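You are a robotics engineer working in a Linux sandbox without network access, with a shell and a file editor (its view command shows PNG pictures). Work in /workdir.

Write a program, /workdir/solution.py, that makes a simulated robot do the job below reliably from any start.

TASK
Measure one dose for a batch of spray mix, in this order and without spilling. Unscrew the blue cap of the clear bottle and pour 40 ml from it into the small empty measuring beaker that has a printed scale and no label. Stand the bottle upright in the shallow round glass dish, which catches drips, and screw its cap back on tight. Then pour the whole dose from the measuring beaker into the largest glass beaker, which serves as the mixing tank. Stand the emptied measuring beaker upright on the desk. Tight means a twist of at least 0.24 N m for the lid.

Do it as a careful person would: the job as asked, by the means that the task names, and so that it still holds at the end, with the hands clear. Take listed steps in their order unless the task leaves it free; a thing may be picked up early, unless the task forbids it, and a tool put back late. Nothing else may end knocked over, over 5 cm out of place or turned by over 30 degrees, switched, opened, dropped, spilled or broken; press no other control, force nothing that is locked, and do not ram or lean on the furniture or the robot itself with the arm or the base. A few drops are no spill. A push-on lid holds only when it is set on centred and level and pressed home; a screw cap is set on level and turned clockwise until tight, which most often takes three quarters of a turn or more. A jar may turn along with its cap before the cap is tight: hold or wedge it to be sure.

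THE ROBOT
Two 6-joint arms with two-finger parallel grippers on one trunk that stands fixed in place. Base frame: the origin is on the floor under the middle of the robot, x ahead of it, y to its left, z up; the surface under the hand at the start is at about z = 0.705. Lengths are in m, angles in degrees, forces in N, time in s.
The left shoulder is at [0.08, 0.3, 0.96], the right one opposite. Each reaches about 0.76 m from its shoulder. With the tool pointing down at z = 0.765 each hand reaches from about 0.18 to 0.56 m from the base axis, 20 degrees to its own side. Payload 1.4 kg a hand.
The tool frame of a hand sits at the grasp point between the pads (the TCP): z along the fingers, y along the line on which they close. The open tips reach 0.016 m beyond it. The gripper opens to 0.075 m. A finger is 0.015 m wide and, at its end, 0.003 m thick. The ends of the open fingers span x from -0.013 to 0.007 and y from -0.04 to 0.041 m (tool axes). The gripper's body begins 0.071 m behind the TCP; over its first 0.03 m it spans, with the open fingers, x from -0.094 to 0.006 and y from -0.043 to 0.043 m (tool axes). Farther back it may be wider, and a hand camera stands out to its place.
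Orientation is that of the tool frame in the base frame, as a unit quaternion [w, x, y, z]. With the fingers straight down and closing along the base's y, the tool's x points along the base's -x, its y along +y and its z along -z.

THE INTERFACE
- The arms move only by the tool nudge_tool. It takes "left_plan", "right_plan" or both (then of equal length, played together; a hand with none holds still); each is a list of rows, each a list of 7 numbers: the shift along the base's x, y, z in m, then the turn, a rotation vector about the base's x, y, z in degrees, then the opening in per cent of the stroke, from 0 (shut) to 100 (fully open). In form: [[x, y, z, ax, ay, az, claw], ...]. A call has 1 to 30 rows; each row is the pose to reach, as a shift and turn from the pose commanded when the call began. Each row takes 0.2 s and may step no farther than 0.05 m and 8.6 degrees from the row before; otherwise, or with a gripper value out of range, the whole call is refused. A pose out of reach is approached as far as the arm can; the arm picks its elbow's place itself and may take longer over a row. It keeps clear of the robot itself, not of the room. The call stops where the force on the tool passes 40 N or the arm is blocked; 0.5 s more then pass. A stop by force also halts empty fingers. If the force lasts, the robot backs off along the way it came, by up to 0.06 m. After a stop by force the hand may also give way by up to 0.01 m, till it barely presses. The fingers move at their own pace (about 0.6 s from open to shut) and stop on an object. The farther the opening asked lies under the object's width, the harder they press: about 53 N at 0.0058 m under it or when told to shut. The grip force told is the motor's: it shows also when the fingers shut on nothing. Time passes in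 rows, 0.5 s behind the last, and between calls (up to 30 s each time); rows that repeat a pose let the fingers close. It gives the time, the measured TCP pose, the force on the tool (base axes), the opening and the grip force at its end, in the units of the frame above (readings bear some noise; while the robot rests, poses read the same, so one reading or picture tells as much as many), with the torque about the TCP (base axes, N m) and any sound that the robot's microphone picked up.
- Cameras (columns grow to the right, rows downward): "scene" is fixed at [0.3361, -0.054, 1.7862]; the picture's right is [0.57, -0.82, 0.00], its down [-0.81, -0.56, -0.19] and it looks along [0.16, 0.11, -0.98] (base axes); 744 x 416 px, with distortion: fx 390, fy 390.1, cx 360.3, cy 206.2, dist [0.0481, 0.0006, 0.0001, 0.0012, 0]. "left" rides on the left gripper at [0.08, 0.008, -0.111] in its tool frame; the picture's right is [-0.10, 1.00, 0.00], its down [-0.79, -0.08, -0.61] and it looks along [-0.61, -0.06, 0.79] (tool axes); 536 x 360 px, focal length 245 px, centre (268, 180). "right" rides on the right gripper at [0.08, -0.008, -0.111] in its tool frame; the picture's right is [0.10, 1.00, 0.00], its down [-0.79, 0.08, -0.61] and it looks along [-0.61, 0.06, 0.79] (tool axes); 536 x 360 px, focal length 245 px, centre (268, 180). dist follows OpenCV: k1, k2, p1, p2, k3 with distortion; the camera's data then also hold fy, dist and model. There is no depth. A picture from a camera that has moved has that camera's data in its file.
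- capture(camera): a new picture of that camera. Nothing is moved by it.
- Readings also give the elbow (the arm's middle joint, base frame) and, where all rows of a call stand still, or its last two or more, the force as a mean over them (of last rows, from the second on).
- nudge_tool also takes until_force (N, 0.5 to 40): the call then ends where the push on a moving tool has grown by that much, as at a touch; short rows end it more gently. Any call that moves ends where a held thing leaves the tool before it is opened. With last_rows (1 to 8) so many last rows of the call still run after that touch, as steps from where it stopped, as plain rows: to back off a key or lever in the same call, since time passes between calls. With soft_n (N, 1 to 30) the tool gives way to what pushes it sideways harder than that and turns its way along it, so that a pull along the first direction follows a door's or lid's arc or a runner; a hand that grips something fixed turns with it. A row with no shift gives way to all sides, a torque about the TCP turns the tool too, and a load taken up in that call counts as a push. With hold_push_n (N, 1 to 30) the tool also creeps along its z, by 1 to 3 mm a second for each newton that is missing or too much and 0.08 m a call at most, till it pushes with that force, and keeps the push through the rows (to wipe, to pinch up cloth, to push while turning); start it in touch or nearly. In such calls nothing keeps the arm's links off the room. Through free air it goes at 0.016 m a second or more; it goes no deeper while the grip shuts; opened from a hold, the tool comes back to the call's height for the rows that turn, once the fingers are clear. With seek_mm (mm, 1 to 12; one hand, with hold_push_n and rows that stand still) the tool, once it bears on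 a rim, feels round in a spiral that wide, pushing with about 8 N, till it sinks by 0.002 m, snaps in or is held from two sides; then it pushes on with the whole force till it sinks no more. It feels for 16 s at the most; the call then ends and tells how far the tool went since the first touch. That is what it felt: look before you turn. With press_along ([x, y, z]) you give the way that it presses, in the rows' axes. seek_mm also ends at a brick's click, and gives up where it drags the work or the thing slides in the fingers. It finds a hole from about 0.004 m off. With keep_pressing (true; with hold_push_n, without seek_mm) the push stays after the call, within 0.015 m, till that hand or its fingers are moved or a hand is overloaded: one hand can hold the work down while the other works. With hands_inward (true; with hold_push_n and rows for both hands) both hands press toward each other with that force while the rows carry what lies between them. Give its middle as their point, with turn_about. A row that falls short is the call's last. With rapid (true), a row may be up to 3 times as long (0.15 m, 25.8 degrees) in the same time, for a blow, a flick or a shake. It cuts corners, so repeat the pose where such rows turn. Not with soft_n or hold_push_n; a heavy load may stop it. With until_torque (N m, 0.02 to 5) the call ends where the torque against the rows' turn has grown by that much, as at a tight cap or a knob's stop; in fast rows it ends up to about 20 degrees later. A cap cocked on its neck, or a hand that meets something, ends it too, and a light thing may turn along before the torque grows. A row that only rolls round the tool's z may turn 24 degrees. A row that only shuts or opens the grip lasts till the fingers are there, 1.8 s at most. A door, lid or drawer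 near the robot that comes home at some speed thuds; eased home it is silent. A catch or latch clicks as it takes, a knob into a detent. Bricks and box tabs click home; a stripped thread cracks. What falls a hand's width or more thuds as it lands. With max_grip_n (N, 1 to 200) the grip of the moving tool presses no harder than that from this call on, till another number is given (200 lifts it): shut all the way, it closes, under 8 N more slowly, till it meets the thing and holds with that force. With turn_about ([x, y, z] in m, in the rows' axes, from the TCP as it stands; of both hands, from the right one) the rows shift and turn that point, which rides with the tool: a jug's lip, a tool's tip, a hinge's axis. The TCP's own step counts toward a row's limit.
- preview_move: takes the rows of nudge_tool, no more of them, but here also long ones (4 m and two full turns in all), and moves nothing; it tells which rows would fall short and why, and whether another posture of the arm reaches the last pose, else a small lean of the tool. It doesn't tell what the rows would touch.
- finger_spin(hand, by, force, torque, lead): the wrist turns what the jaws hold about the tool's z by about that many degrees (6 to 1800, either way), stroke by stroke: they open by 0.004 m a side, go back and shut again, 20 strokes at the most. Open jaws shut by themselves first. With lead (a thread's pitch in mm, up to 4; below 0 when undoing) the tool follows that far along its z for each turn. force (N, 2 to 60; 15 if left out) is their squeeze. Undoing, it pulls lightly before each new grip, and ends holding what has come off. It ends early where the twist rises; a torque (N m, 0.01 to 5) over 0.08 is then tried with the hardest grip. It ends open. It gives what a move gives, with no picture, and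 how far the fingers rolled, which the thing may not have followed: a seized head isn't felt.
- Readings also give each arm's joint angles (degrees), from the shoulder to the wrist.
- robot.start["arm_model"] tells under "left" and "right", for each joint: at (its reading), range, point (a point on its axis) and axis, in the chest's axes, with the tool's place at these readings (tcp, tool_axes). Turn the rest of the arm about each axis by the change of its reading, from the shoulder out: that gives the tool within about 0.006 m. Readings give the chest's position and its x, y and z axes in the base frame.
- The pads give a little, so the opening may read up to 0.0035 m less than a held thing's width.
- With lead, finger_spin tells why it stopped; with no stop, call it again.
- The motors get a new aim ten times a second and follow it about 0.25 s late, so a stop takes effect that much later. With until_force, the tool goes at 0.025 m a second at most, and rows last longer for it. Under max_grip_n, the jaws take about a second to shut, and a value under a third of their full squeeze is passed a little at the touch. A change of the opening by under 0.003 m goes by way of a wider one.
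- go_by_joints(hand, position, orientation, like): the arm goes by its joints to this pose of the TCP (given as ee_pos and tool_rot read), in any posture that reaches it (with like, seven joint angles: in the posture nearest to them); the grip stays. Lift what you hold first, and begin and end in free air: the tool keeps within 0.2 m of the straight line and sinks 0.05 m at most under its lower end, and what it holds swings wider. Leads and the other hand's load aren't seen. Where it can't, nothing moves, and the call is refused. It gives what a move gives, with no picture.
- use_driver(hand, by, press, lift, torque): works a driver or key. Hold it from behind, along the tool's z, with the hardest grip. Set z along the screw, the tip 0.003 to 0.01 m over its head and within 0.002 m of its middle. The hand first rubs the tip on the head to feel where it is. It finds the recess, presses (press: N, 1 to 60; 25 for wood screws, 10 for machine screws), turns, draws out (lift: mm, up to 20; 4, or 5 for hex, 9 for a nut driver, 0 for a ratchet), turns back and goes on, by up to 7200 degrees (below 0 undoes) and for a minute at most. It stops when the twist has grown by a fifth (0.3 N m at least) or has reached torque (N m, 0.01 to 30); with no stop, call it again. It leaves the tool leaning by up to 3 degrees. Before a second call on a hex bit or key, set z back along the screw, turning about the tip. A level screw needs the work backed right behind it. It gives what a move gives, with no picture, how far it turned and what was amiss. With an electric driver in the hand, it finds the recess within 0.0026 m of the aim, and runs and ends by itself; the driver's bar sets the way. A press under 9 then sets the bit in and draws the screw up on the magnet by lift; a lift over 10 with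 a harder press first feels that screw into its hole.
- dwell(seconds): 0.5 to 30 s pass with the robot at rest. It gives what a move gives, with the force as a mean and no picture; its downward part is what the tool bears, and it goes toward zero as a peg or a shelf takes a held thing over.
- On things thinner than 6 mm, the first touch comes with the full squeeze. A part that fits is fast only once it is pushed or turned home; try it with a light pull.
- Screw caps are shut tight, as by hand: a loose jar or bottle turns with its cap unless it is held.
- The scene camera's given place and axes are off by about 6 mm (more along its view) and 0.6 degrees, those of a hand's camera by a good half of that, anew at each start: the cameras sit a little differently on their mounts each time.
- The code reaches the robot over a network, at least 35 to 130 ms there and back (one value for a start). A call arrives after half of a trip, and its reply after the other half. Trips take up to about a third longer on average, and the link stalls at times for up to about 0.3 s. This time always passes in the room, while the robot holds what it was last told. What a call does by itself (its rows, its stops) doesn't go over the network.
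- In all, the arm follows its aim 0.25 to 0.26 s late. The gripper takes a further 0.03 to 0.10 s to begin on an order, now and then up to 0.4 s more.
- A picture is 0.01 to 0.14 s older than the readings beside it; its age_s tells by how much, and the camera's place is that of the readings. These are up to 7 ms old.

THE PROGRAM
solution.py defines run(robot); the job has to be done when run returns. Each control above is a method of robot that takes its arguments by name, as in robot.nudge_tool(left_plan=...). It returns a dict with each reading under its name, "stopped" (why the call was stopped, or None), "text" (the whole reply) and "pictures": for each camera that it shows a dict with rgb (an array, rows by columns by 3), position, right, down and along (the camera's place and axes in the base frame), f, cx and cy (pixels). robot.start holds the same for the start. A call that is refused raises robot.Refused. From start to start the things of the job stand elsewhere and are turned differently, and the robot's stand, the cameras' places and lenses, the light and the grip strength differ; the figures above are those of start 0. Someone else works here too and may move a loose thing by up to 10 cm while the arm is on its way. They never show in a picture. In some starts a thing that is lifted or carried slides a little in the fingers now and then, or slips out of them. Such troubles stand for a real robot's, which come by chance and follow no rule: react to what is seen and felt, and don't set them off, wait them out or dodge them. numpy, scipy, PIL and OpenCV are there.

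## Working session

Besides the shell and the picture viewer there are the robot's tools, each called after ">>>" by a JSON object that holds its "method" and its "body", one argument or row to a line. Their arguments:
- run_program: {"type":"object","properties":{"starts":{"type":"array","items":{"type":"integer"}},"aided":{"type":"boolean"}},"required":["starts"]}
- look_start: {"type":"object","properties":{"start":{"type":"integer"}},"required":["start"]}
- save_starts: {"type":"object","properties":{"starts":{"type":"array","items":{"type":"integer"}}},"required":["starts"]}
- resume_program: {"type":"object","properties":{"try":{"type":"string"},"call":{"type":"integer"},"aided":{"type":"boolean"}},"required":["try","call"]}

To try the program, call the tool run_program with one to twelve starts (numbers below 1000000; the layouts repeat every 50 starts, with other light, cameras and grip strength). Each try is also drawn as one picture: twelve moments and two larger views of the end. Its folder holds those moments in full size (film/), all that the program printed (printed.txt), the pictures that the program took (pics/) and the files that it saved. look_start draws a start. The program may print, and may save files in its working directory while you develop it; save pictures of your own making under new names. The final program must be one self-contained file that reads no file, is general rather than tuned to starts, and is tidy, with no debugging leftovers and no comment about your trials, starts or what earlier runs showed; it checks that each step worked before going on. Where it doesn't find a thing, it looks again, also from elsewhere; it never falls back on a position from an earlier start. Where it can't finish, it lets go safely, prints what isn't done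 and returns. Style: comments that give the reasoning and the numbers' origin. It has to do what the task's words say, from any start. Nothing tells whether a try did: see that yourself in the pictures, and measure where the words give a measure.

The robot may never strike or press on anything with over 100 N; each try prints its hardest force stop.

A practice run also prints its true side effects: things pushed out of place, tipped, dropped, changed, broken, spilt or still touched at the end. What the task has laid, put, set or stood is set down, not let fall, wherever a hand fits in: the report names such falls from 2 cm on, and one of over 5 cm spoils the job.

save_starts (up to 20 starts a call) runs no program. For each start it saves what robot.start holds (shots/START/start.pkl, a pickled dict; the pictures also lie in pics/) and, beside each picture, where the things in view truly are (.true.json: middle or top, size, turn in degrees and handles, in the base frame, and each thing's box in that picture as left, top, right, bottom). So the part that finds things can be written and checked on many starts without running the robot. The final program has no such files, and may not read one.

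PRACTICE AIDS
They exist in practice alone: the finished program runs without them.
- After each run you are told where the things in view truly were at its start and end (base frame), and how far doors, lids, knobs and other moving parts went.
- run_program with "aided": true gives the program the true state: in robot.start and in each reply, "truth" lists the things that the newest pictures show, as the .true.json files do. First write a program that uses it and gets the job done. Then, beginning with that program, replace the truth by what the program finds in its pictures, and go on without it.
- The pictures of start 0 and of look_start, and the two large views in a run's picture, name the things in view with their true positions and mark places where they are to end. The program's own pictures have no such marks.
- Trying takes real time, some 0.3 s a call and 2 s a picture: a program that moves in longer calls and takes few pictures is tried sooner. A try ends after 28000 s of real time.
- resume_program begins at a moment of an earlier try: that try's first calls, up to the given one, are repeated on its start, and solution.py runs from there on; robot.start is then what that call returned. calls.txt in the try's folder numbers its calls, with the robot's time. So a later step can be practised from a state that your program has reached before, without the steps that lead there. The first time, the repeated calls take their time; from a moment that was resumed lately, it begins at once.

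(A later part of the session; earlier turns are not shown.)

>>> {"method": "run_program", "body": {
  "starts": [44,244,294,344,394,444,494,324,328,302,331,345],
  "aided": true
}}

```text
start 44: the program ran to its end; ended at 628 s after 517 calls; force stops 0; side effects: petri dish was pushed out of place; picture: runs/030_start44/film.png
truly, at the start (base frame, m): working methanol bottle middle [0.671, -0.349, 0.771], turned -46.0 degrees; one hundred millilitre beaker middle [0.615, -0.12, 0.741], turned -45.0 degrees; petri dish middle [0.753, -0.179, 0.712], turned -25.0 degrees; large beaker middle [0.406, -0.01, 0.768], turned 4.0 degrees; preparation desk middle [0.548, 0.301, 0.354], turned -45.0 degrees; solvent beaker middle [0.361, 0.389, 0.741], turned -45.0 degrees; white bench wipe middle [0.513, 0.255, 0.708], its own corners [[0.413, 0.252, 0.708], [0.514, 0.159, 0.71], [0.61, 0.257, 0.708], [0.509, 0.35, 0.71]], 100% lying open; lid middle [0.671, -0.349, 0.833], turned -46.0 degrees; red-capped sample vial middle [0.601, 0.134, 0.725], turned -65.0 degrees; sample vial middle [0.629, 0.163, 0.725], turned -27.0 degrees; sample vial middle [0.643, 0.148, 0.725], turned -40.0 degrees; green-capped standard vial middle [0.629, 0.106, 0.725], turned -56.0 degrees; solvent dispenser middle [0.649, 0.466, 0.835], turned -45.0 degrees; sample vial middle [0.658, 0.134, 0.725], turned -53.0 degrees; dispenser plunger middle [0.672, 0.488, 1.007], slid to -0.0 (shut 0.0, open 0.028); vial rack of the day middle [0.665, 0.099, 0.714], turned -45.0 degrees
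truly, at the end (base frame, m): working methanol bottle middle [0.524, -0.053, 0.775], turned 44.0 degrees; one hundred millilitre beaker middle [0.317, 0.185, 0.741], turned -2.0 degrees; petri dish middle [0.527, -0.057, 0.712], turned 5.0 degrees; large beaker middle [0.406, -0.01, 0.768], turned 4.0 degrees; preparation desk middle [0.548, 0.301, 0.354], turned -45.0 degrees; lid middle [0.524, -0.053, 0.837], turned 77.0 degrees; green-capped standard vial middle [0.629, 0.106, 0.725], turned -56.0 degrees; white-capped blank vial middle [0.658, 0.078, 0.725], turned -29.0 degrees; red-capped sample vial middle [0.601, 0.134, 0.725], turned -65.0 degrees; vial rack of the day middle [0.665, 0.099, 0.714], turned -45.0 degrees; sample vial middle [0.658, 0.134, 0.725], turned -53.0 degrees; sample vial middle [0.643, 0.148, 0.725], turned -40.0 degrees; sample vial middle [0.686, 0.106, 0.725], turned -62.0 degrees; sample vial middle [0.629, 0.163, 0.725], turned -27.0 degrees; sample vial middle [0.7, 0.092, 0.725], turned -25.0 degrees; sample vial middle [0.728, 0.064, 0.725], turned -51.0 degrees
truly, parts that move: dispenser plunger slides from 0 (shut) to 28 (open) mm: -0 at the start, -0 to -0 on the way, -0 at the end
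While trying to get the measuring beaker within reach: the measuring beaker still leaves no room
The measuring beaker holds 41.1 ml.
While trying to screw the cap on tight: the left hand's camera does not find the cap
While trying to screw the cap on tight: the left arm was stopped: stopped in row 4 (left hand): the held thing left the tool; the commanded pose is now the measured one
While trying to screw the cap on tight: the left hand does not come to rest round the cap
While trying to screw the cap on tight: the left hand does not come to rest round the cap
While trying to screw the cap on tight: the left hand does not come to rest round the cap
Not done: screw the cap on tight; slide the dish back to its place; push a far dish back to its place; pour the dose into the tank; stand the measuring beaker on the desk.

start 244: the program ran to its end; ended at 534 s after 390 calls; force stops 0; side effects: none; picture: runs/030_start244/film.png
truly, at the start (base frame, m): working methanol bottle middle [0.671, -0.349, 0.771], turned -46.0 degrees; one hundred millilitre beaker middle [0.615, -0.12, 0.741], turned -45.0 degrees; petri dish middle [0.753, -0.179, 0.712], turned -25.0 degrees; large beaker middle [0.406, -0.01, 0.768], turned 4.0 degrees; preparation desk middle [0.548, 0.301, 0.354], turned -45.0 degrees; solvent beaker middle [0.361, 0.389, 0.741], turned -45.0 degrees; white bench wipe middle [0.513, 0.255, 0.708], its own corners [[0.413, 0.252, 0.708], [0.514, 0.159, 0.71], [0.61, 0.257, 0.708], [0.509, 0.35, 0.71]], 100% lying open; lid middle [0.671, -0.349, 0.833], turned -46.0 degrees; headspace vial middle [0.269, 0.535, 0.747], turned -62.0 degrees; red-capped sample vial middle [0.601, 0.134, 0.725], turned -65.0 degrees; crimper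 jaw middle [0.467, 0.608, 0.838], slid to -0.0 (shut 0.0, open 0.027); sample vial middle [0.629, 0.163, 0.725], turned -27.0 degrees; blank headspace vial middle [0.218, 0.535, 0.747], turned -62.0 degrees; sample vial middle [0.643, 0.148, 0.725], turned -40.0 degrees; solvent dispenser middle [0.649, 0.466, 0.835], turned -45.0 degrees; green-capped standard vial middle [0.629, 0.106, 0.725], turned -56.0 degrees
truly, at the end (base frame, m): working methanol bottle middle [0.752, -0.176, 0.775], turned 28.0 degrees; one hundred millilitre beaker middle [0.279, 0.192, 0.741], turned 29.0 degrees; petri dish middle [0.749, -0.17, 0.712], turned -26.0 degrees; large beaker middle [0.406, -0.01, 0.768], turned 4.0 degrees; preparation desk middle [0.548, 0.301, 0.354], turned -45.0 degrees; headspace vial middle [0.269, 0.535, 0.747], turned -62.0 degrees; crimped oil vial middle [0.192, 0.56, 0.747], turned -59.0 degrees; solvent beaker middle [0.361, 0.389, 0.741], turned -45.0 degrees; headspace rack middle [0.205, 0.573, 0.722], turned -45.0 degrees; crimper jaw middle [0.467, 0.608, 0.838], slid to -0.0 (shut 0.0, open 0.027); crimper lever middle [0.523, 0.624, 1.029], turned to -0.0 degrees (shut 0.0, open 60.0); white bench wipe middle [0.513, 0.255, 0.708], its own corners [[0.413, 0.252, 0.708], [0.514, 0.159, 0.71], [0.61, 0.257, 0.708], [0.509, 0.35, 0.71]], 100% lying open; bench crimper middle [0.502, 0.643, 0.81], turned -45.0 degrees
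truly, parts that move: crimper jaw slides from 0 (shut) to 27 (open) mm: -0 at the start, -0 to -0 on the way, -0 at the end; crimper lever turns from 0 (shut) to 60 (open) degrees: -0 at the start, -0 to -0 on the way, -0 at the end
The measuring beaker holds 40.4 ml.
The job is done.

start 294: the program ran to its end; ended at 918 s after 629 calls; force stops 0; side effects: water jug tipped; water jug was pushed out of place; picture: runs/030_start294/film.png
truly, at the start (base frame, m): working methanol bottle middle [0.671, -0.349, 0.771], turned -46.0 degrees; one hundred millilitre beaker middle [0.615, -0.12, 0.741], turned -45.0 degrees; petri dish middle [0.753, -0.179, 0.712], turned -25.0 degrees; large beaker middle [0.406, -0.01, 0.768], turned 4.0 degrees; preparation desk middle [0.548, 0.301, 0.354], turned -45.0 degrees; solvent beaker middle [0.361, 0.389, 0.741], turned -45.0 degrees; white bench wipe middle [0.513, 0.255, 0.708], its own corners [[0.413, 0.252, 0.708], [0.514, 0.159, 0.71], [0.61, 0.257, 0.708], [0.509, 0.35, 0.71]], 100% lying open; lid middle [0.671, -0.349, 0.833], turned -46.0 degrees; red-capped sample vial middle [0.601, 0.134, 0.725], turned -65.0 degrees; sample vial middle [0.629, 0.163, 0.725], turned -27.0 degrees; sample vial middle [0.643, 0.148, 0.725], turned -40.0 degrees; solvent dispenser middle [0.649, 0.466, 0.835], turned -45.0 degrees; green-capped standard vial middle [0.629, 0.106, 0.725], turned -56.0 degrees; sample vial middle [0.658, 0.134, 0.725], turned -53.0 degrees; dispenser plunger middle [0.672, 0.488, 1.007], slid to -0.0 (shut 0.0, open 0.028); vial rack of the day middle [0.665, 0.099, 0.714], turned -45.0 degrees
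truly, at the end (base frame, m): working methanol bottle middle [0.754, -0.18, 0.775], turned 37.0 degrees; one hundred millilitre beaker middle [0.41, 0.176, 0.741], turned 88.0 degrees; petri dish middle [0.752, -0.174, 0.712], turned -30.0 degrees; large beaker middle [0.381, -0.006, 0.75], turned -13.0 degrees; preparation desk middle [0.548, 0.301, 0.354], turned -45.0 degrees; white bench wipe middle [0.513, 0.255, 0.708], its own corners [[0.413, 0.252, 0.708], [0.514, 0.159, 0.71], [0.61, 0.257, 0.708], [0.509, 0.35, 0.71]], 100% lying open; solvent beaker middle [0.361, 0.389, 0.741], turned -45.0 degrees; red-capped sample vial middle [0.601, 0.134, 0.725], turned -65.0 degrees; sample vial middle [0.629, 0.163, 0.725], turned -27.0 degrees; green-capped standard vial middle [0.629, 0.106, 0.725], turned -56.0 degrees; sample vial middle [0.643, 0.148, 0.725], turned -40.0 degrees; sample vial middle [0.658, 0.134, 0.725], turned -53.0 degrees; white-capped blank vial middle [0.658, 0.078, 0.725], turned -29.0 degrees; vial rack of the day middle [0.665, 0.099, 0.714], turned -45.0 degrees; sample vial middle [0.686, 0.106, 0.725], turned -62.0 degrees; sample vial middle [0.7, 0.092, 0.725], turned -25.0 degrees
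truly, parts that move: dispenser plunger slides from 0 (shut) to 28 (open) mm: -0 at the start, -0 to -0 on the way, -0 at the end; timer min key slides from 0 (shut) to 2 (open) mm: -0 at the start, -0 to -0 on the way, -0 at the end; timer start key slides from 0 (shut) to 2 (open) mm: -0 at the start, -0 to -0 on the way, -0 at the end; timer clear key slides from 0 (shut) to 2 (open) mm: -0 at the start, -0 to -0 on the way, -0 at the end; label printer switch turns from -7 (shut) to 7 (open) degrees: -7 at the start, -7 to -7 on the way, -7 at the end; crimper lever turns from 0 (shut) to 60 (open) degrees: -0 at the start, -0 to -0 on the way, -0 at the end; crimper jaw slides from 0 (shut) to 27 (open) mm: -0 at the start, -0 to -0 on the way, -0 at the end
The measuring beaker holds 38.9 ml.
While trying to pour the dose into the tank: the left hand's camera does not find the tank
While trying to pour the dose into the tank: the left hand's camera does not find the tank
While trying to pour the dose into the tank: the left hand's camera does not find the tank
While trying to pour the dose into the tank: the left hand's camera does not find the tank
While trying to pour the dose into the tank: the left hand's camera does not find the tank
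Not done: pour the dose into the tank; stand the measuring beaker on the desk.

start 344: the program ran to its end; ended at 512 s after 394 calls; force stops 0; side effects: none; picture: runs/030_start344/film.png
truly, at the start (base frame, m): working methanol bottle middle [0.671, -0.349, 0.771], turned -46.0 degrees; one hundred millilitre beaker middle [0.615, -0.12, 0.741], turned -45.0 degrees; petri dish middle [0.753, -0.179, 0.712], turned -25.0 degrees; large beaker middle [0.406, -0.01, 0.768], turned 4.0 degrees; preparation desk middle [0.548, 0.301, 0.354], turned -45.0 degrees; solvent beaker middle [0.361, 0.389, 0.741], turned -45.0 degrees; white bench wipe middle [0.513, 0.255, 0.708], its own corners [[0.413, 0.252, 0.708], [0.514, 0.159, 0.71], [0.61, 0.257, 0.708], [0.509, 0.35, 0.71]], 100% lying open; lid middle [0.671, -0.349, 0.833], turned -46.0 degrees; red-capped sample vial middle [0.601, 0.134, 0.725], turned -65.0 degrees; sample vial middle [0.629, 0.163, 0.725], turned -27.0 degrees; sample vial middle [0.643, 0.148, 0.725], turned -40.0 degrees; solvent dispenser middle [0.649, 0.466, 0.835], turned -45.0 degrees; green-capped standard vial middle [0.629, 0.106, 0.725], turned -56.0 degrees; sample vial middle [0.658, 0.134, 0.725], turned -53.0 degrees; vial rack of the day middle [0.665, 0.099, 0.714], turned -45.0 degrees; white-capped blank vial middle [0.658, 0.078, 0.725], turned -29.0 degrees
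truly, at the end (base frame, m): working methanol bottle middle [0.748, -0.172, 0.775], turned 31.0 degrees; one hundred millilitre beaker middle [0.316, 0.181, 0.741], turned 9.0 degrees; petri dish middle [0.748, -0.173, 0.712], turned -27.0 degrees; large beaker middle [0.406, -0.01, 0.768], turned 4.0 degrees; preparation desk middle [0.548, 0.301, 0.354], turned -45.0 degrees; solvent beaker middle [0.361, 0.389, 0.741], turned -45.0 degrees; white bench wipe middle [0.513, 0.255, 0.708], its own corners [[0.413, 0.252, 0.708], [0.514, 0.159, 0.71], [0.61, 0.257, 0.708], [0.509, 0.35, 0.71]], 100% lying open
truly, parts that move: timer min key slides from 0 (shut) to 2 (open) mm: -0 at the start, -0 to -0 on the way, -0 at the end; timer start key slides from 0 (shut) to 2 (open) mm: -0 at the start, -0 to -0 on the way, -0 at the end
The measuring beaker holds 40.7 ml.
The job is done.

start 394: the program ran to its end; ended at 607 s after 448 calls; force stops 0; side effects: none; picture: runs/030_start394/film.png
truly, at the start (base frame, m): working methanol bottle middle [0.671, -0.349, 0.771], turned -46.0 degrees; one hundred millilitre beaker middle [0.615, -0.12, 0.741], turned -45.0 degrees; petri dish middle [0.753, -0.179, 0.712], turned -25.0 degrees; large beaker middle [0.406, -0.01, 0.768], turned 4.0 degrees; preparation desk middle [0.548, 0.301, 0.354], turned -45.0 degrees; solvent beaker middle [0.361, 0.389, 0.741], turned -45.0 degrees; white bench wipe middle [0.513, 0.255, 0.708], its own corners [[0.413, 0.252, 0.708], [0.514, 0.159, 0.71], [0.61, 0.257, 0.708], [0.509, 0.35, 0.71]], 100% lying open; lid middle [0.671, -0.349, 0.833], turned -46.0 degrees; headspace vial middle [0.269, 0.535, 0.747], turned -62.0 degrees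; red-capped sample vial middle [0.601, 0.134, 0.725], turned -65.0 degrees; sample vial middle [0.629, 0.163, 0.725], turned -27.0 degrees; blank headspace vial middle [0.218, 0.535, 0.747], turned -62.0 degrees; sample vial middle [0.643, 0.148, 0.725], turned -40.0 degrees; green-capped standard vial middle [0.629, 0.106, 0.725], turned -56.0 degrees; solvent dispenser middle [0.649, 0.466, 0.835], turned -45.0 degrees; sample vial middle [0.658, 0.134, 0.725], turned -53.0 degrees
truly, at the end (base frame, m): working methanol bottle middle [0.751, -0.177, 0.775], turned 29.0 degrees; one hundred millilitre beaker middle [0.317, 0.175, 0.741], turned 0.0 degrees; petri dish middle [0.749, -0.173, 0.712], turned -28.0 degrees; large beaker middle [0.406, -0.01, 0.768], turned 4.0 degrees; preparation desk middle [0.548, 0.301, 0.354], turned -45.0 degrees; blank headspace vial middle [0.218, 0.535, 0.747], turned -62.0 degrees; headspace vial middle [0.269, 0.535, 0.747], turned -62.0 degrees; solvent beaker middle [0.361, 0.389, 0.741], turned -45.0 degrees; headspace rack middle [0.205, 0.573, 0.722], turned -45.0 degrees; white bench wipe middle [0.513, 0.255, 0.708], its own corners [[0.413, 0.252, 0.708], [0.514, 0.159, 0.71], [0.61, 0.257, 0.708], [0.509, 0.35, 0.71]], 100% lying open
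truly, parts that move: crimper jaw slides from 0 (shut) to 27 (open) mm: -0 at the start, -0 to -0 on the way, -0 at the end; timer min key slides from 0 (shut) to 2 (open) mm: -0 at the start, -0 to -0 on the way, -0 at the end; label printer switch turns from -7 (shut) to 7 (open) degrees: -7 at the start, -7 to -7 on the way, -7 at the end
While trying to get the measuring beaker within reach: the measuring beaker still leaves no room
The measuring beaker holds 40.7 ml.
The job is done.

start 444: the program ran to its end; ended at 538 s after 502 calls; force stops 2, the hardest at 40 N; side effects: petri dish was pushed out of place; picture: runs/030_start444/film.png
truly, at the start (base frame, m): working methanol bottle middle [0.671, -0.349, 0.771], turned -46.0 degrees; one hundred millilitre beaker middle [0.615, -0.12, 0.741], turned -45.0 degrees; petri dish middle [0.753, -0.179, 0.712], turned -25.0 degrees; large beaker middle [0.406, -0.01, 0.768], turned 4.0 degrees; preparation desk middle [0.548, 0.301, 0.354], turned -45.0 degrees; solvent beaker middle [0.361, 0.389, 0.741], turned -45.0 degrees; white bench wipe middle [0.513, 0.255, 0.708], its own corners [[0.413, 0.252, 0.708], [0.514, 0.159, 0.71], [0.61, 0.257, 0.708], [0.509, 0.35, 0.71]], 100% lying open; lid middle [0.671, -0.349, 0.833], turned -46.0 degrees; red-capped sample vial middle [0.601, 0.134, 0.725], turned -65.0 degrees; sample vial middle [0.629, 0.163, 0.725], turned -27.0 degrees; sample vial middle [0.643, 0.148, 0.725], turned -40.0 degrees; green-capped standard vial middle [0.629, 0.106, 0.725], turned -56.0 degrees; solvent dispenser middle [0.649, 0.466, 0.835], turned -45.0 degrees; sample vial middle [0.658, 0.134, 0.725], turned -53.0 degrees; vial rack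 of the day middle [0.665, 0.099, 0.714], turned -45.0 degrees; white-capped blank vial middle [0.658, 0.078, 0.725], turned -29.0 degrees
truly, at the end (base frame, m): working methanol bottle middle [0.534, -0.042, 0.775], turned 40.0 degrees; one hundred millilitre beaker middle [0.327, 0.174, 0.741], turned -10.0 degrees; petri dish middle [0.534, -0.041, 0.712], turned -12.0 degrees; large beaker middle [0.406, -0.01, 0.768], turned 4.0 degrees; preparation desk middle [0.548, 0.301, 0.354], turned -45.0 degrees; lid middle [0.534, -0.042, 0.839], turned 155.0 degrees; green-capped standard vial middle [0.629, 0.106, 0.725], turned -56.0 degrees; red-capped sample vial middle [0.601, 0.134, 0.725], turned -65.0 degrees; white-capped blank vial middle [0.658, 0.078, 0.725], turned -29.0 degrees; vial rack of the day middle [0.665, 0.099, 0.714], turned -45.0 degrees; sample vial middle [0.658, 0.134, 0.725], turned -53.0 degrees; sample vial middle [0.643, 0.148, 0.725], turned -40.0 degrees; sample vial middle [0.629, 0.163, 0.725], turned -27.0 degrees; sample vial middle [0.686, 0.106, 0.725], turned -62.0 degrees; sample vial middle [0.7, 0.092, 0.725], turned -25.0 degrees; sample vial middle [0.728, 0.064, 0.725], turned -51.0 degrees
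The measuring beaker holds 40.3 ml.
While trying to screw the cap on tight: the left arm was stopped: stopped in row 1 (left hand): the arm was blocked (hand on the other arm); the commanded pose is now the measured one
While trying to screw the cap on tight: the left arm was stopped: stopped in row 3 (left hand): the held thing left the tool; the commanded pose is now the measured one
While trying to screw the cap on tight: the left arm was stopped: stopped in row 1 (left hand): the force on the tool passed its limit at 40 N (the readings are from after the stop) (hand on the other arm); the commanded pose is now the measured one
While trying to screw the cap on tight: the left arm was stopped: stopped in row 1 (left hand): the force on the tool passed its limit at 40 N (the readings are from after the stop) (hand on the other arm); the commanded pose is now the measured one
While trying to screw the cap on tight: the left hand does not come to rest round the cap
Not done: screw the cap on tight; slide the dish back to its place; push a far dish back to its place; pour the dose into the tank; stand the measuring beaker on the desk.

start 494: the program ran to its end; ended at 558 s after 489 calls; force stops 0; side effects: petri dish was pushed out of place; picture: runs/030_start494/film.png
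truly, at the start (base frame, m): working methanol bottle middle [0.671, -0.349, 0.771], turned -46.0 degrees; one hundred millilitre beaker middle [0.615, -0.12, 0.741], turned -45.0 degrees; petri dish middle [0.753, -0.179, 0.712], turned -25.0 degrees; large beaker middle [0.406, -0.01, 0.768], turned 4.0 degrees; preparation desk middle [0.548, 0.301, 0.354], turned -45.0 degrees; solvent beaker middle [0.361, 0.389, 0.741], turned -45.0 degrees; white bench wipe middle [0.513, 0.255, 0.708], its own corners [[0.413, 0.252, 0.708], [0.514, 0.159, 0.71], [0.61, 0.257, 0.708], [0.509, 0.35, 0.71]], 100% lying open; lid middle [0.671, -0.349, 0.833], turned -46.0 degrees; red-capped sample vial middle [0.601, 0.134, 0.725], turned -65.0 degrees; sample vial middle [0.629, 0.163, 0.725], turned -27.0 degrees; sample vial middle [0.643, 0.148, 0.725], turned -40.0 degrees; green-capped standard vial middle [0.629, 0.106, 0.725], turned -56.0 degrees; solvent dispenser middle [0.649, 0.466, 0.835], turned -45.0 degrees; sample vial middle [0.658, 0.134, 0.725], turned -53.0 degrees; vial rack of the day middle [0.665, 0.099, 0.714], turned -45.0 degrees; white-capped blank vial middle [0.658, 0.078, 0.725], turned -29.0 degrees
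truly, at the end (base frame, m): working methanol bottle middle [0.54, -0.021, 0.778], turned 54.0 degrees; one hundred millilitre beaker middle [0.266, 0.191, 0.741], turned 35.0 degrees; petri dish middle [0.54, -0.02, 0.712], turned 5.0 degrees; large beaker middle [0.406, -0.01, 0.768], turned 4.0 degrees; preparation desk middle [0.548, 0.301, 0.354], turned -45.0 degrees; lid middle [0.535, -0.016, 0.839], turned 44.0 degrees; red-capped sample vial middle [0.601, 0.134, 0.725], turned -65.0 degrees; green-capped standard vial middle [0.629, 0.106, 0.725], turned -56.0 degrees; white-capped blank vial middle [0.658, 0.078, 0.725], turned -29.0 degrees; vial rack of the day middle [0.665, 0.099, 0.714], turned -45.0 degrees; sample vial middle [0.643, 0.148, 0.725], turned -40.0 degrees; sample vial middle [0.629, 0.163, 0.725], turned -27.0 degrees; sample vial middle [0.658, 0.134, 0.725], turned -53.0 degrees; sample vial middle [0.7, 0.092, 0.725], turned -25.0 degrees; sample vial middle [0.686, 0.106, 0.725], turned -62.0 degrees; sample vial middle [0.728, 0.064, 0.725], turned -51.0 degrees
The measuring beaker holds 40.4 ml.
While trying to screw the cap on tight: the left hand does not come to rest round the cap
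While trying to screw the cap on tight: the left hand does not come to rest round the cap
While trying to screw the cap on tight: the left hand does not come to rest round the cap
While trying to screw the cap on tight: the left hand does not come to rest round the cap
While trying to screw the cap on tight: there is no spot at which both hands can work on the cap
Not done: screw the cap on tight; slide the dish back to its place; push a far dish back to its place; pour the dose into the tank; stand the measuring beaker on the desk.

start 324: the program ran to its end; ended at 368 s after 309 calls; force stops 0; side effects: none; picture: runs/030_start324/film.png
truly, at the start (base frame, m): working methanol bottle middle [0.325, -0.192, 0.771], turned 86.0 degrees; one hundred millilitre beaker middle [0.4, 0.03, 0.741], turned -90.0 degrees; petri dish middle [0.422, -0.272, 0.712], turned 86.0 degrees; large beaker middle [0.439, 0.21, 0.768], turned -11.0 degrees; preparation desk middle [0.65, 0.375, 0.354], turned -90.0 degrees; lid middle [0.325, -0.192, 0.833], turned 86.0 degrees; red-capped sample vial middle [0.57, 0.22, 0.725], turned -110.0 degrees; green-capped standard vial middle [0.57, 0.18, 0.725], turned -101.0 degrees; white bench wipe middle [0.594, 0.368, 0.708], its own corners [[0.52, 0.436, 0.708], [0.526, 0.299, 0.71], [0.664, 0.3, 0.708], [0.657, 0.438, 0.71]], 100% lying open; sample vial middle [0.61, 0.22, 0.725], turned -72.0 degrees; sample vial middle [0.61, 0.2, 0.725], turned -85.0 degrees; white-capped blank vial middle [0.57, 0.14, 0.725], turned -74.0 degrees; blank data disc middle [0.61, -0.2, 0.706], turned -107.0 degrees; vial rack of the day middle [0.59, 0.15, 0.714], turned -90.0 degrees; sample vial middle [0.61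, 0.14, 0.725], turned -107.0 degrees; sample vial middle [0.61, 0.12, 0.725], turned -70.0 degrees
truly, at the end (base frame, m): working methanol bottle middle [0.422, -0.265, 0.775], turned 59.0 degrees; one hundred millilitre beaker middle [0.4, 0.029, 0.741], turned -82.0 degrees; petri dish middle [0.422, -0.258, 0.712], turned 91.0 degrees; large beaker middle [0.439, 0.21, 0.768], turned -11.0 degrees; preparation desk middle [0.65, 0.375, 0.354], turned -90.0 degrees; lid middle [0.422, -0.265, 0.837], turned 94.0 degrees; white chromatograph oven door middle [0.307, -0.803, 0.957], turned to 0.0 degrees (shut 0.0, open 100.0)
truly, parts that move: white chromatograph oven door turns from 0 (shut) to 100 (open) degrees: 0 at the start, 0 to 0 on the way, 0 at the end; sniffer switch turns from -7 (shut) to 7 (open) degrees: -7 at the start, -7 to -7 on the way, -7 at the end; timer clear key slides from 0 (shut) to 2 (open) mm: -0 at the start, -0 to -0 on the way, -0 at the end; timer start key slides from 0 (shut) to 2 (open) mm: -0 at the start, -0 to -0 on the way, -0 at the end; timer min key slides from 0 (shut) to 2 (open) mm: -0 at the start, -0 to -0 on the way, -0 at the end
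The measuring beaker holds 41.0 ml.
The job is done.

start 328: the program ran to its end; ended at 399 s after 322 calls; force stops 0; side effects: none; picture: runs/030_start328/film.png
truly, at the start (base frame, m): working methanol bottle middle [0.308, -0.196, 0.771], turned -23.0 degrees; one hundred millilitre beaker middle [0.4, -0.02, 0.741], turned -90.0 degrees; petri dish middle [0.403, -0.355, 0.712], turned 42.0 degrees; large beaker middle [0.345, 0.233, 0.768], turned 104.0 degrees; preparation desk middle [0.65, 0.325, 0.354], turned -90.0 degrees; lid middle [0.308, -0.196, 0.833], turned -23.0 degrees; white bench wipe middle [0.594, 0.318, 0.708], its own corners [[0.52, 0.386, 0.708], [0.526, 0.249, 0.71], [0.664, 0.25, 0.708], [0.657, 0.388, 0.71]], 100% lying open; red-capped sample vial middle [0.57, 0.17, 0.725], turned -110.0 degrees; blank data disc middle [0.61, -0.25, 0.706], turned -107.0 degrees; green-capped standard vial middle [0.57, 0.13, 0.725], turned -101.0 degrees; sample vial middle [0.61, 0.17, 0.725], turned -72.0 degrees; sample vial middle [0.61, 0.15, 0.725], turned -85.0 degrees; white-capped blank vial middle [0.57, 0.09, 0.725], turned -74.0 degrees; sample vial middle [0.61, 0.13, 0.725], turned -98.0 degrees; solvent beaker middle [0.58, 0.52, 0.741], turned -90.0 degrees; vial rack of the day middle [0.59, 0.1, 0.714], turned -90.0 degrees
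truly, at the end (base frame, m): working methanol bottle middle [0.413, -0.356, 0.775], turned -51.0 degrees; one hundred millilitre beaker middle [0.406, -0.023, 0.741], turned -90.0 degrees; petri dish middle [0.412, -0.349, 0.712], turned 48.0 degrees; large beaker middle [0.345, 0.233, 0.768], turned 104.0 degrees; preparation desk middle [0.65, 0.325, 0.354], turned -90.0 degrees; lid middle [0.413, -0.356, 0.837], turned -27.0 degrees
truly, parts that move: timer start key slides from 0 (shut) to 2 (open) mm: -0 at the start, -0 to -0 on the way, -0 at the end; sniffer switch turns from -7 (shut) to 7 (open) degrees: -7 at the start, -7 to -7 on the way, -7 at the end; timer clear key slides from 0 (shut) to 2 (open) mm: -0 at the start, -0 to -0 on the way, -0 at the end; timer min key slides from 0 (shut) to 2 (open) mm: -0 at the start, -0 to -0 on the way, -0 at the end
The measuring beaker holds 39.7 ml.
While trying to screw the cap on tight: the left hand does not come to rest round the cap
The job is done.

start 302: the program ran to its end; ended at 368 s after 312 calls; force stops 0; side effects: none; picture: runs/030_start302/film.png
truly, at the start (base frame, m): working methanol bottle middle [0.377, -0.258, 0.771], turned 0.0 degrees; one hundred millilitre beaker middle [0.45, -0.02, 0.741], turned -90.0 degrees; petri dish middle [0.518, -0.196, 0.712], turned -40.0 degrees; large beaker middle [0.373, 0.081, 0.768], turned 91.0 degrees; preparation desk middle [0.7, 0.325, 0.354], turned -90.0 degrees; lid middle [0.377, -0.258, 0.833], turned 0.0 degrees; white bench wipe middle [0.644, 0.318, 0.708], its own corners [[0.57, 0.386, 0.708], [0.576, 0.249, 0.71], [0.714, 0.25, 0.708], [0.707, 0.388, 0.71]], 100% lying open; red-capped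 sample vial middle [0.62, 0.17, 0.725], turned -110.0 degrees; blank data disc middle [0.66, -0.25, 0.706], turned -107.0 degrees; green-capped standard vial middle [0.62, 0.13, 0.725], turned -101.0 degrees; sample vial middle [0.66, 0.17, 0.725], turned -72.0 degrees; sample vial middle [0.66, 0.15, 0.725], turned -85.0 degrees; white-capped blank vial middle [0.62, 0.09, 0.725], turned -74.0 degrees; solvent beaker middle [0.63, 0.52, 0.741], turned -90.0 degrees; sample vial middle [0.66, 0.13, 0.725], turned -98.0 degrees; vial rack of the day middle [0.64, 0.1, 0.714], turned -90.0 degrees
truly, at the end (base frame, m): working methanol bottle middle [0.522, -0.186, 0.775], turned 6.0 degrees; one hundred millilitre beaker middle [0.451, -0.019, 0.741], turned -90.0 degrees; petri dish middle [0.515, -0.185, 0.712], turned -36.0 degrees; large beaker middle [0.373, 0.081, 0.768], turned 91.0 degrees; preparation desk middle [0.7, 0.325, 0.354], turned -90.0 degrees; lid middle [0.522, -0.186, 0.837], turned 28.0 degrees
truly, parts that move: sniffer switch turns from -7 (shut) to 7 (open) degrees: -7 at the start, -7 to -7 on the way, -7 at the end; timer clear key slides from 0 (shut) to 2 (open) mm: -0 at the start, -0 to -0 on the way, -0 at the end; timer start key slides from 0 (shut) to 2 (open) mm: -0 at the start, -0 to -0 on the way, -0 at the end; timer min key slides from 0 (shut) to 2 (open) mm: -0 at the start, -0 to -0 on the way, -0 at the end
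The measuring beaker holds 40.4 ml.
The job is done.

start 331: the program ran to its end; ended at 406 s after 367 calls; force stops 0; side effects: none; picture: runs/030_start331/film.png
truly, at the start (base frame, m): working methanol bottle middle [0.366, -0.33, 0.771], turned -11.0 degrees; one hundred millilitre beaker middle [0.45, -0.02, 0.741], turned -90.0 degrees; petri dish middle [0.536, -0.224, 0.712], turned -90.0 degrees; large beaker middle [0.441, 0.075, 0.768], turned 94.0 degrees; preparation desk middle [0.7, 0.325, 0.354], turned -90.0 degrees; lid middle [0.366, -0.33, 0.833], turned -11.0 degrees; red-capped sample vial middle [0.62, 0.17, 0.725], turned -110.0 degrees; white bench wipe middle [0.644, 0.318, 0.708], its own corners [[0.57, 0.386, 0.708], [0.576, 0.249, 0.71], [0.714, 0.25, 0.708], [0.707, 0.388, 0.71]], 100% lying open; blank data disc middle [0.66, -0.25, 0.706], turned -107.0 degrees; green-capped standard vial middle [0.62, 0.13, 0.725], turned -101.0 degrees; sample vial middle [0.66, 0.17, 0.725], turned -72.0 degrees; sample vial middle [0.66, 0.15, 0.725], turned -85.0 degrees; white-capped blank vial middle [0.62, 0.09, 0.725], turned -74.0 degrees; sample vial middle [0.66, 0.13, 0.725], turned -98.0 degrees; solvent beaker middle [0.63, 0.52, 0.741], turned -90.0 degrees; vial rack of the day middle [0.64, 0.1, 0.714], turned -90.0 degrees
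truly, at the end (base frame, m): working methanol bottle middle [0.543, -0.215, 0.775], turned 2.0 degrees; one hundred millilitre beaker middle [0.451, -0.015, 0.741], turned -90.0 degrees; petri dish middle [0.536, -0.215, 0.712], turned -86.0 degrees; large beaker middle [0.441, 0.075, 0.768], turned 94.0 degrees; preparation desk middle [0.7, 0.325, 0.354], turned -90.0 degrees; lid middle [0.543, -0.215, 0.837], turned -5.0 degrees
truly, parts that move: sniffer switch turns from -7 (shut) to 7 (open) degrees: -7 at the start, -7 to -7 on the way, -7 at the end; timer clear key slides from 0 (shut) to 2 (open) mm: -0 at the start, -0 to -0 on the way, -0 at the end; timer start key slides from 0 (shut) to 2 (open) mm: -0 at the start, -0 to -0 on the way, -0 at the end; timer min key slides from 0 (shut) to 2 (open) mm: -0 at the start, -0 to -0 on the way, -0 at the end
The measuring beaker holds 41.6 ml.
The job is done.

start 345: the program ran to its end; ended at 370 s after 309 calls; force stops 0; side effects: none; picture: runs/030_start345/film.png
truly, at the start (base frame, m): working methanol bottle middle [0.301, -0.203, 0.771], turned 19.0 degrees; one hundred millilitre beaker middle [0.4, 0.03, 0.741], turned -90.0 degrees; petri dish middle [0.436, -0.099, 0.712], turned -110.0 degrees; large beaker middle [0.321, 0.224, 0.768], turned 138.0 degrees; preparation desk middle [0.65, 0.375, 0.354], turned -90.0 degrees; lid middle [0.301, -0.203, 0.833], turned 19.0 degrees; red-capped sample vial middle [0.57, 0.22, 0.725], turned -110.0 degrees; white bench wipe middle [0.594, 0.368, 0.708], its own corners [[0.52, 0.436, 0.708], [0.526, 0.299, 0.71], [0.664, 0.3, 0.708], [0.657, 0.438, 0.71]], 100% lying open; sample vial middle [0.61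, 0.22, 0.725], turned -72.0 degrees; sample vial middle [0.61, 0.2, 0.725], turned -85.0 degrees; white-capped blank vial middle [0.57, 0.14, 0.725], turned -74.0 degrees; sample vial middle [0.61, 0.18, 0.725], turned -98.0 degrees; blank data disc middle [0.61, -0.2, 0.706], turned -107.0 degrees; vial rack of the day middle [0.59, 0.15, 0.714], turned -90.0 degrees; sample vial middle [0.61, 0.12, 0.725], turned -70.0 degrees; sample vial middle [0.61, 0.08, 0.725], turned -96.0 degrees
truly, at the end (base frame, m): working methanol bottle middle [0.435, -0.094, 0.775], turned 23.0 degrees; one hundred millilitre beaker middle [0.404, 0.026, 0.741], turned -91.0 degrees; petri dish middle [0.428, -0.093, 0.712], turned -114.0 degrees; large beaker middle [0.327, 0.159, 0.768], turned 139.0 degrees; preparation desk middle [0.65, 0.375, 0.354], turned -90.0 degrees; lid middle [0.435, -0.094, 0.837], turned 51.0 degrees; white chromatograph oven door middle [0.307, -0.803, 0.957], turned to 0.0 degrees (shut 0.0, open 100.0)
truly, parts that move: white chromatograph oven door turns from 0 (shut) to 100 (open) degrees: 0 at the start, 0 to 0 on the way, 0 at the end; sniffer switch turns from -7 (shut) to 7 (open) degrees: -7 at the start, -7 to -7 on the way, -7 at the end; label print key slides from 0 (shut) to 2 (open) mm: -0 at the start, -0 to -0 on the way, -0 at the end; label printer switch turns from -7 (shut) to 7 (open) degrees: -7 at the start, -7 to -7 on the way, -7 at the end; timer min key slides from 0 (shut) to 2 (open) mm: -0 at the start, -0 to -0 on the way, -0 at the end; timer start key slides from 0 (shut) to 2 (open) mm: -0 at the start, -0 to -0 on the way, -0 at the end
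The measuring beaker holds 40.0 ml.
The job is done.
```

```bash
cd /workdir; ls; wc -l src/*.py; ls runs | tail -20
```

```text
dev
pics
runs
shots
solution.py
src
src_bak10
src_bak11
src_bak12
src_bak12b
src_bak13
src_bak13b
src_bak7
src_bak8
src_bak9
src_ctx4
start0
tab.py
   188 src/p1_geometry.py
   557 src/p2_vision.py
   356 src/p3_motion.py
   102 src/p3b_dose.py
  1083 src/p4_job.py
  2286 total
027_start94
028_start94
029_start144
029_start194
029_start244
029_start294
029_start344
029_start44
030_start244
030_start294
030_start302
030_start324
030_start328
030_start331
030_start344
030_start345
030_start394
030_start44
030_start444
030_start494
```

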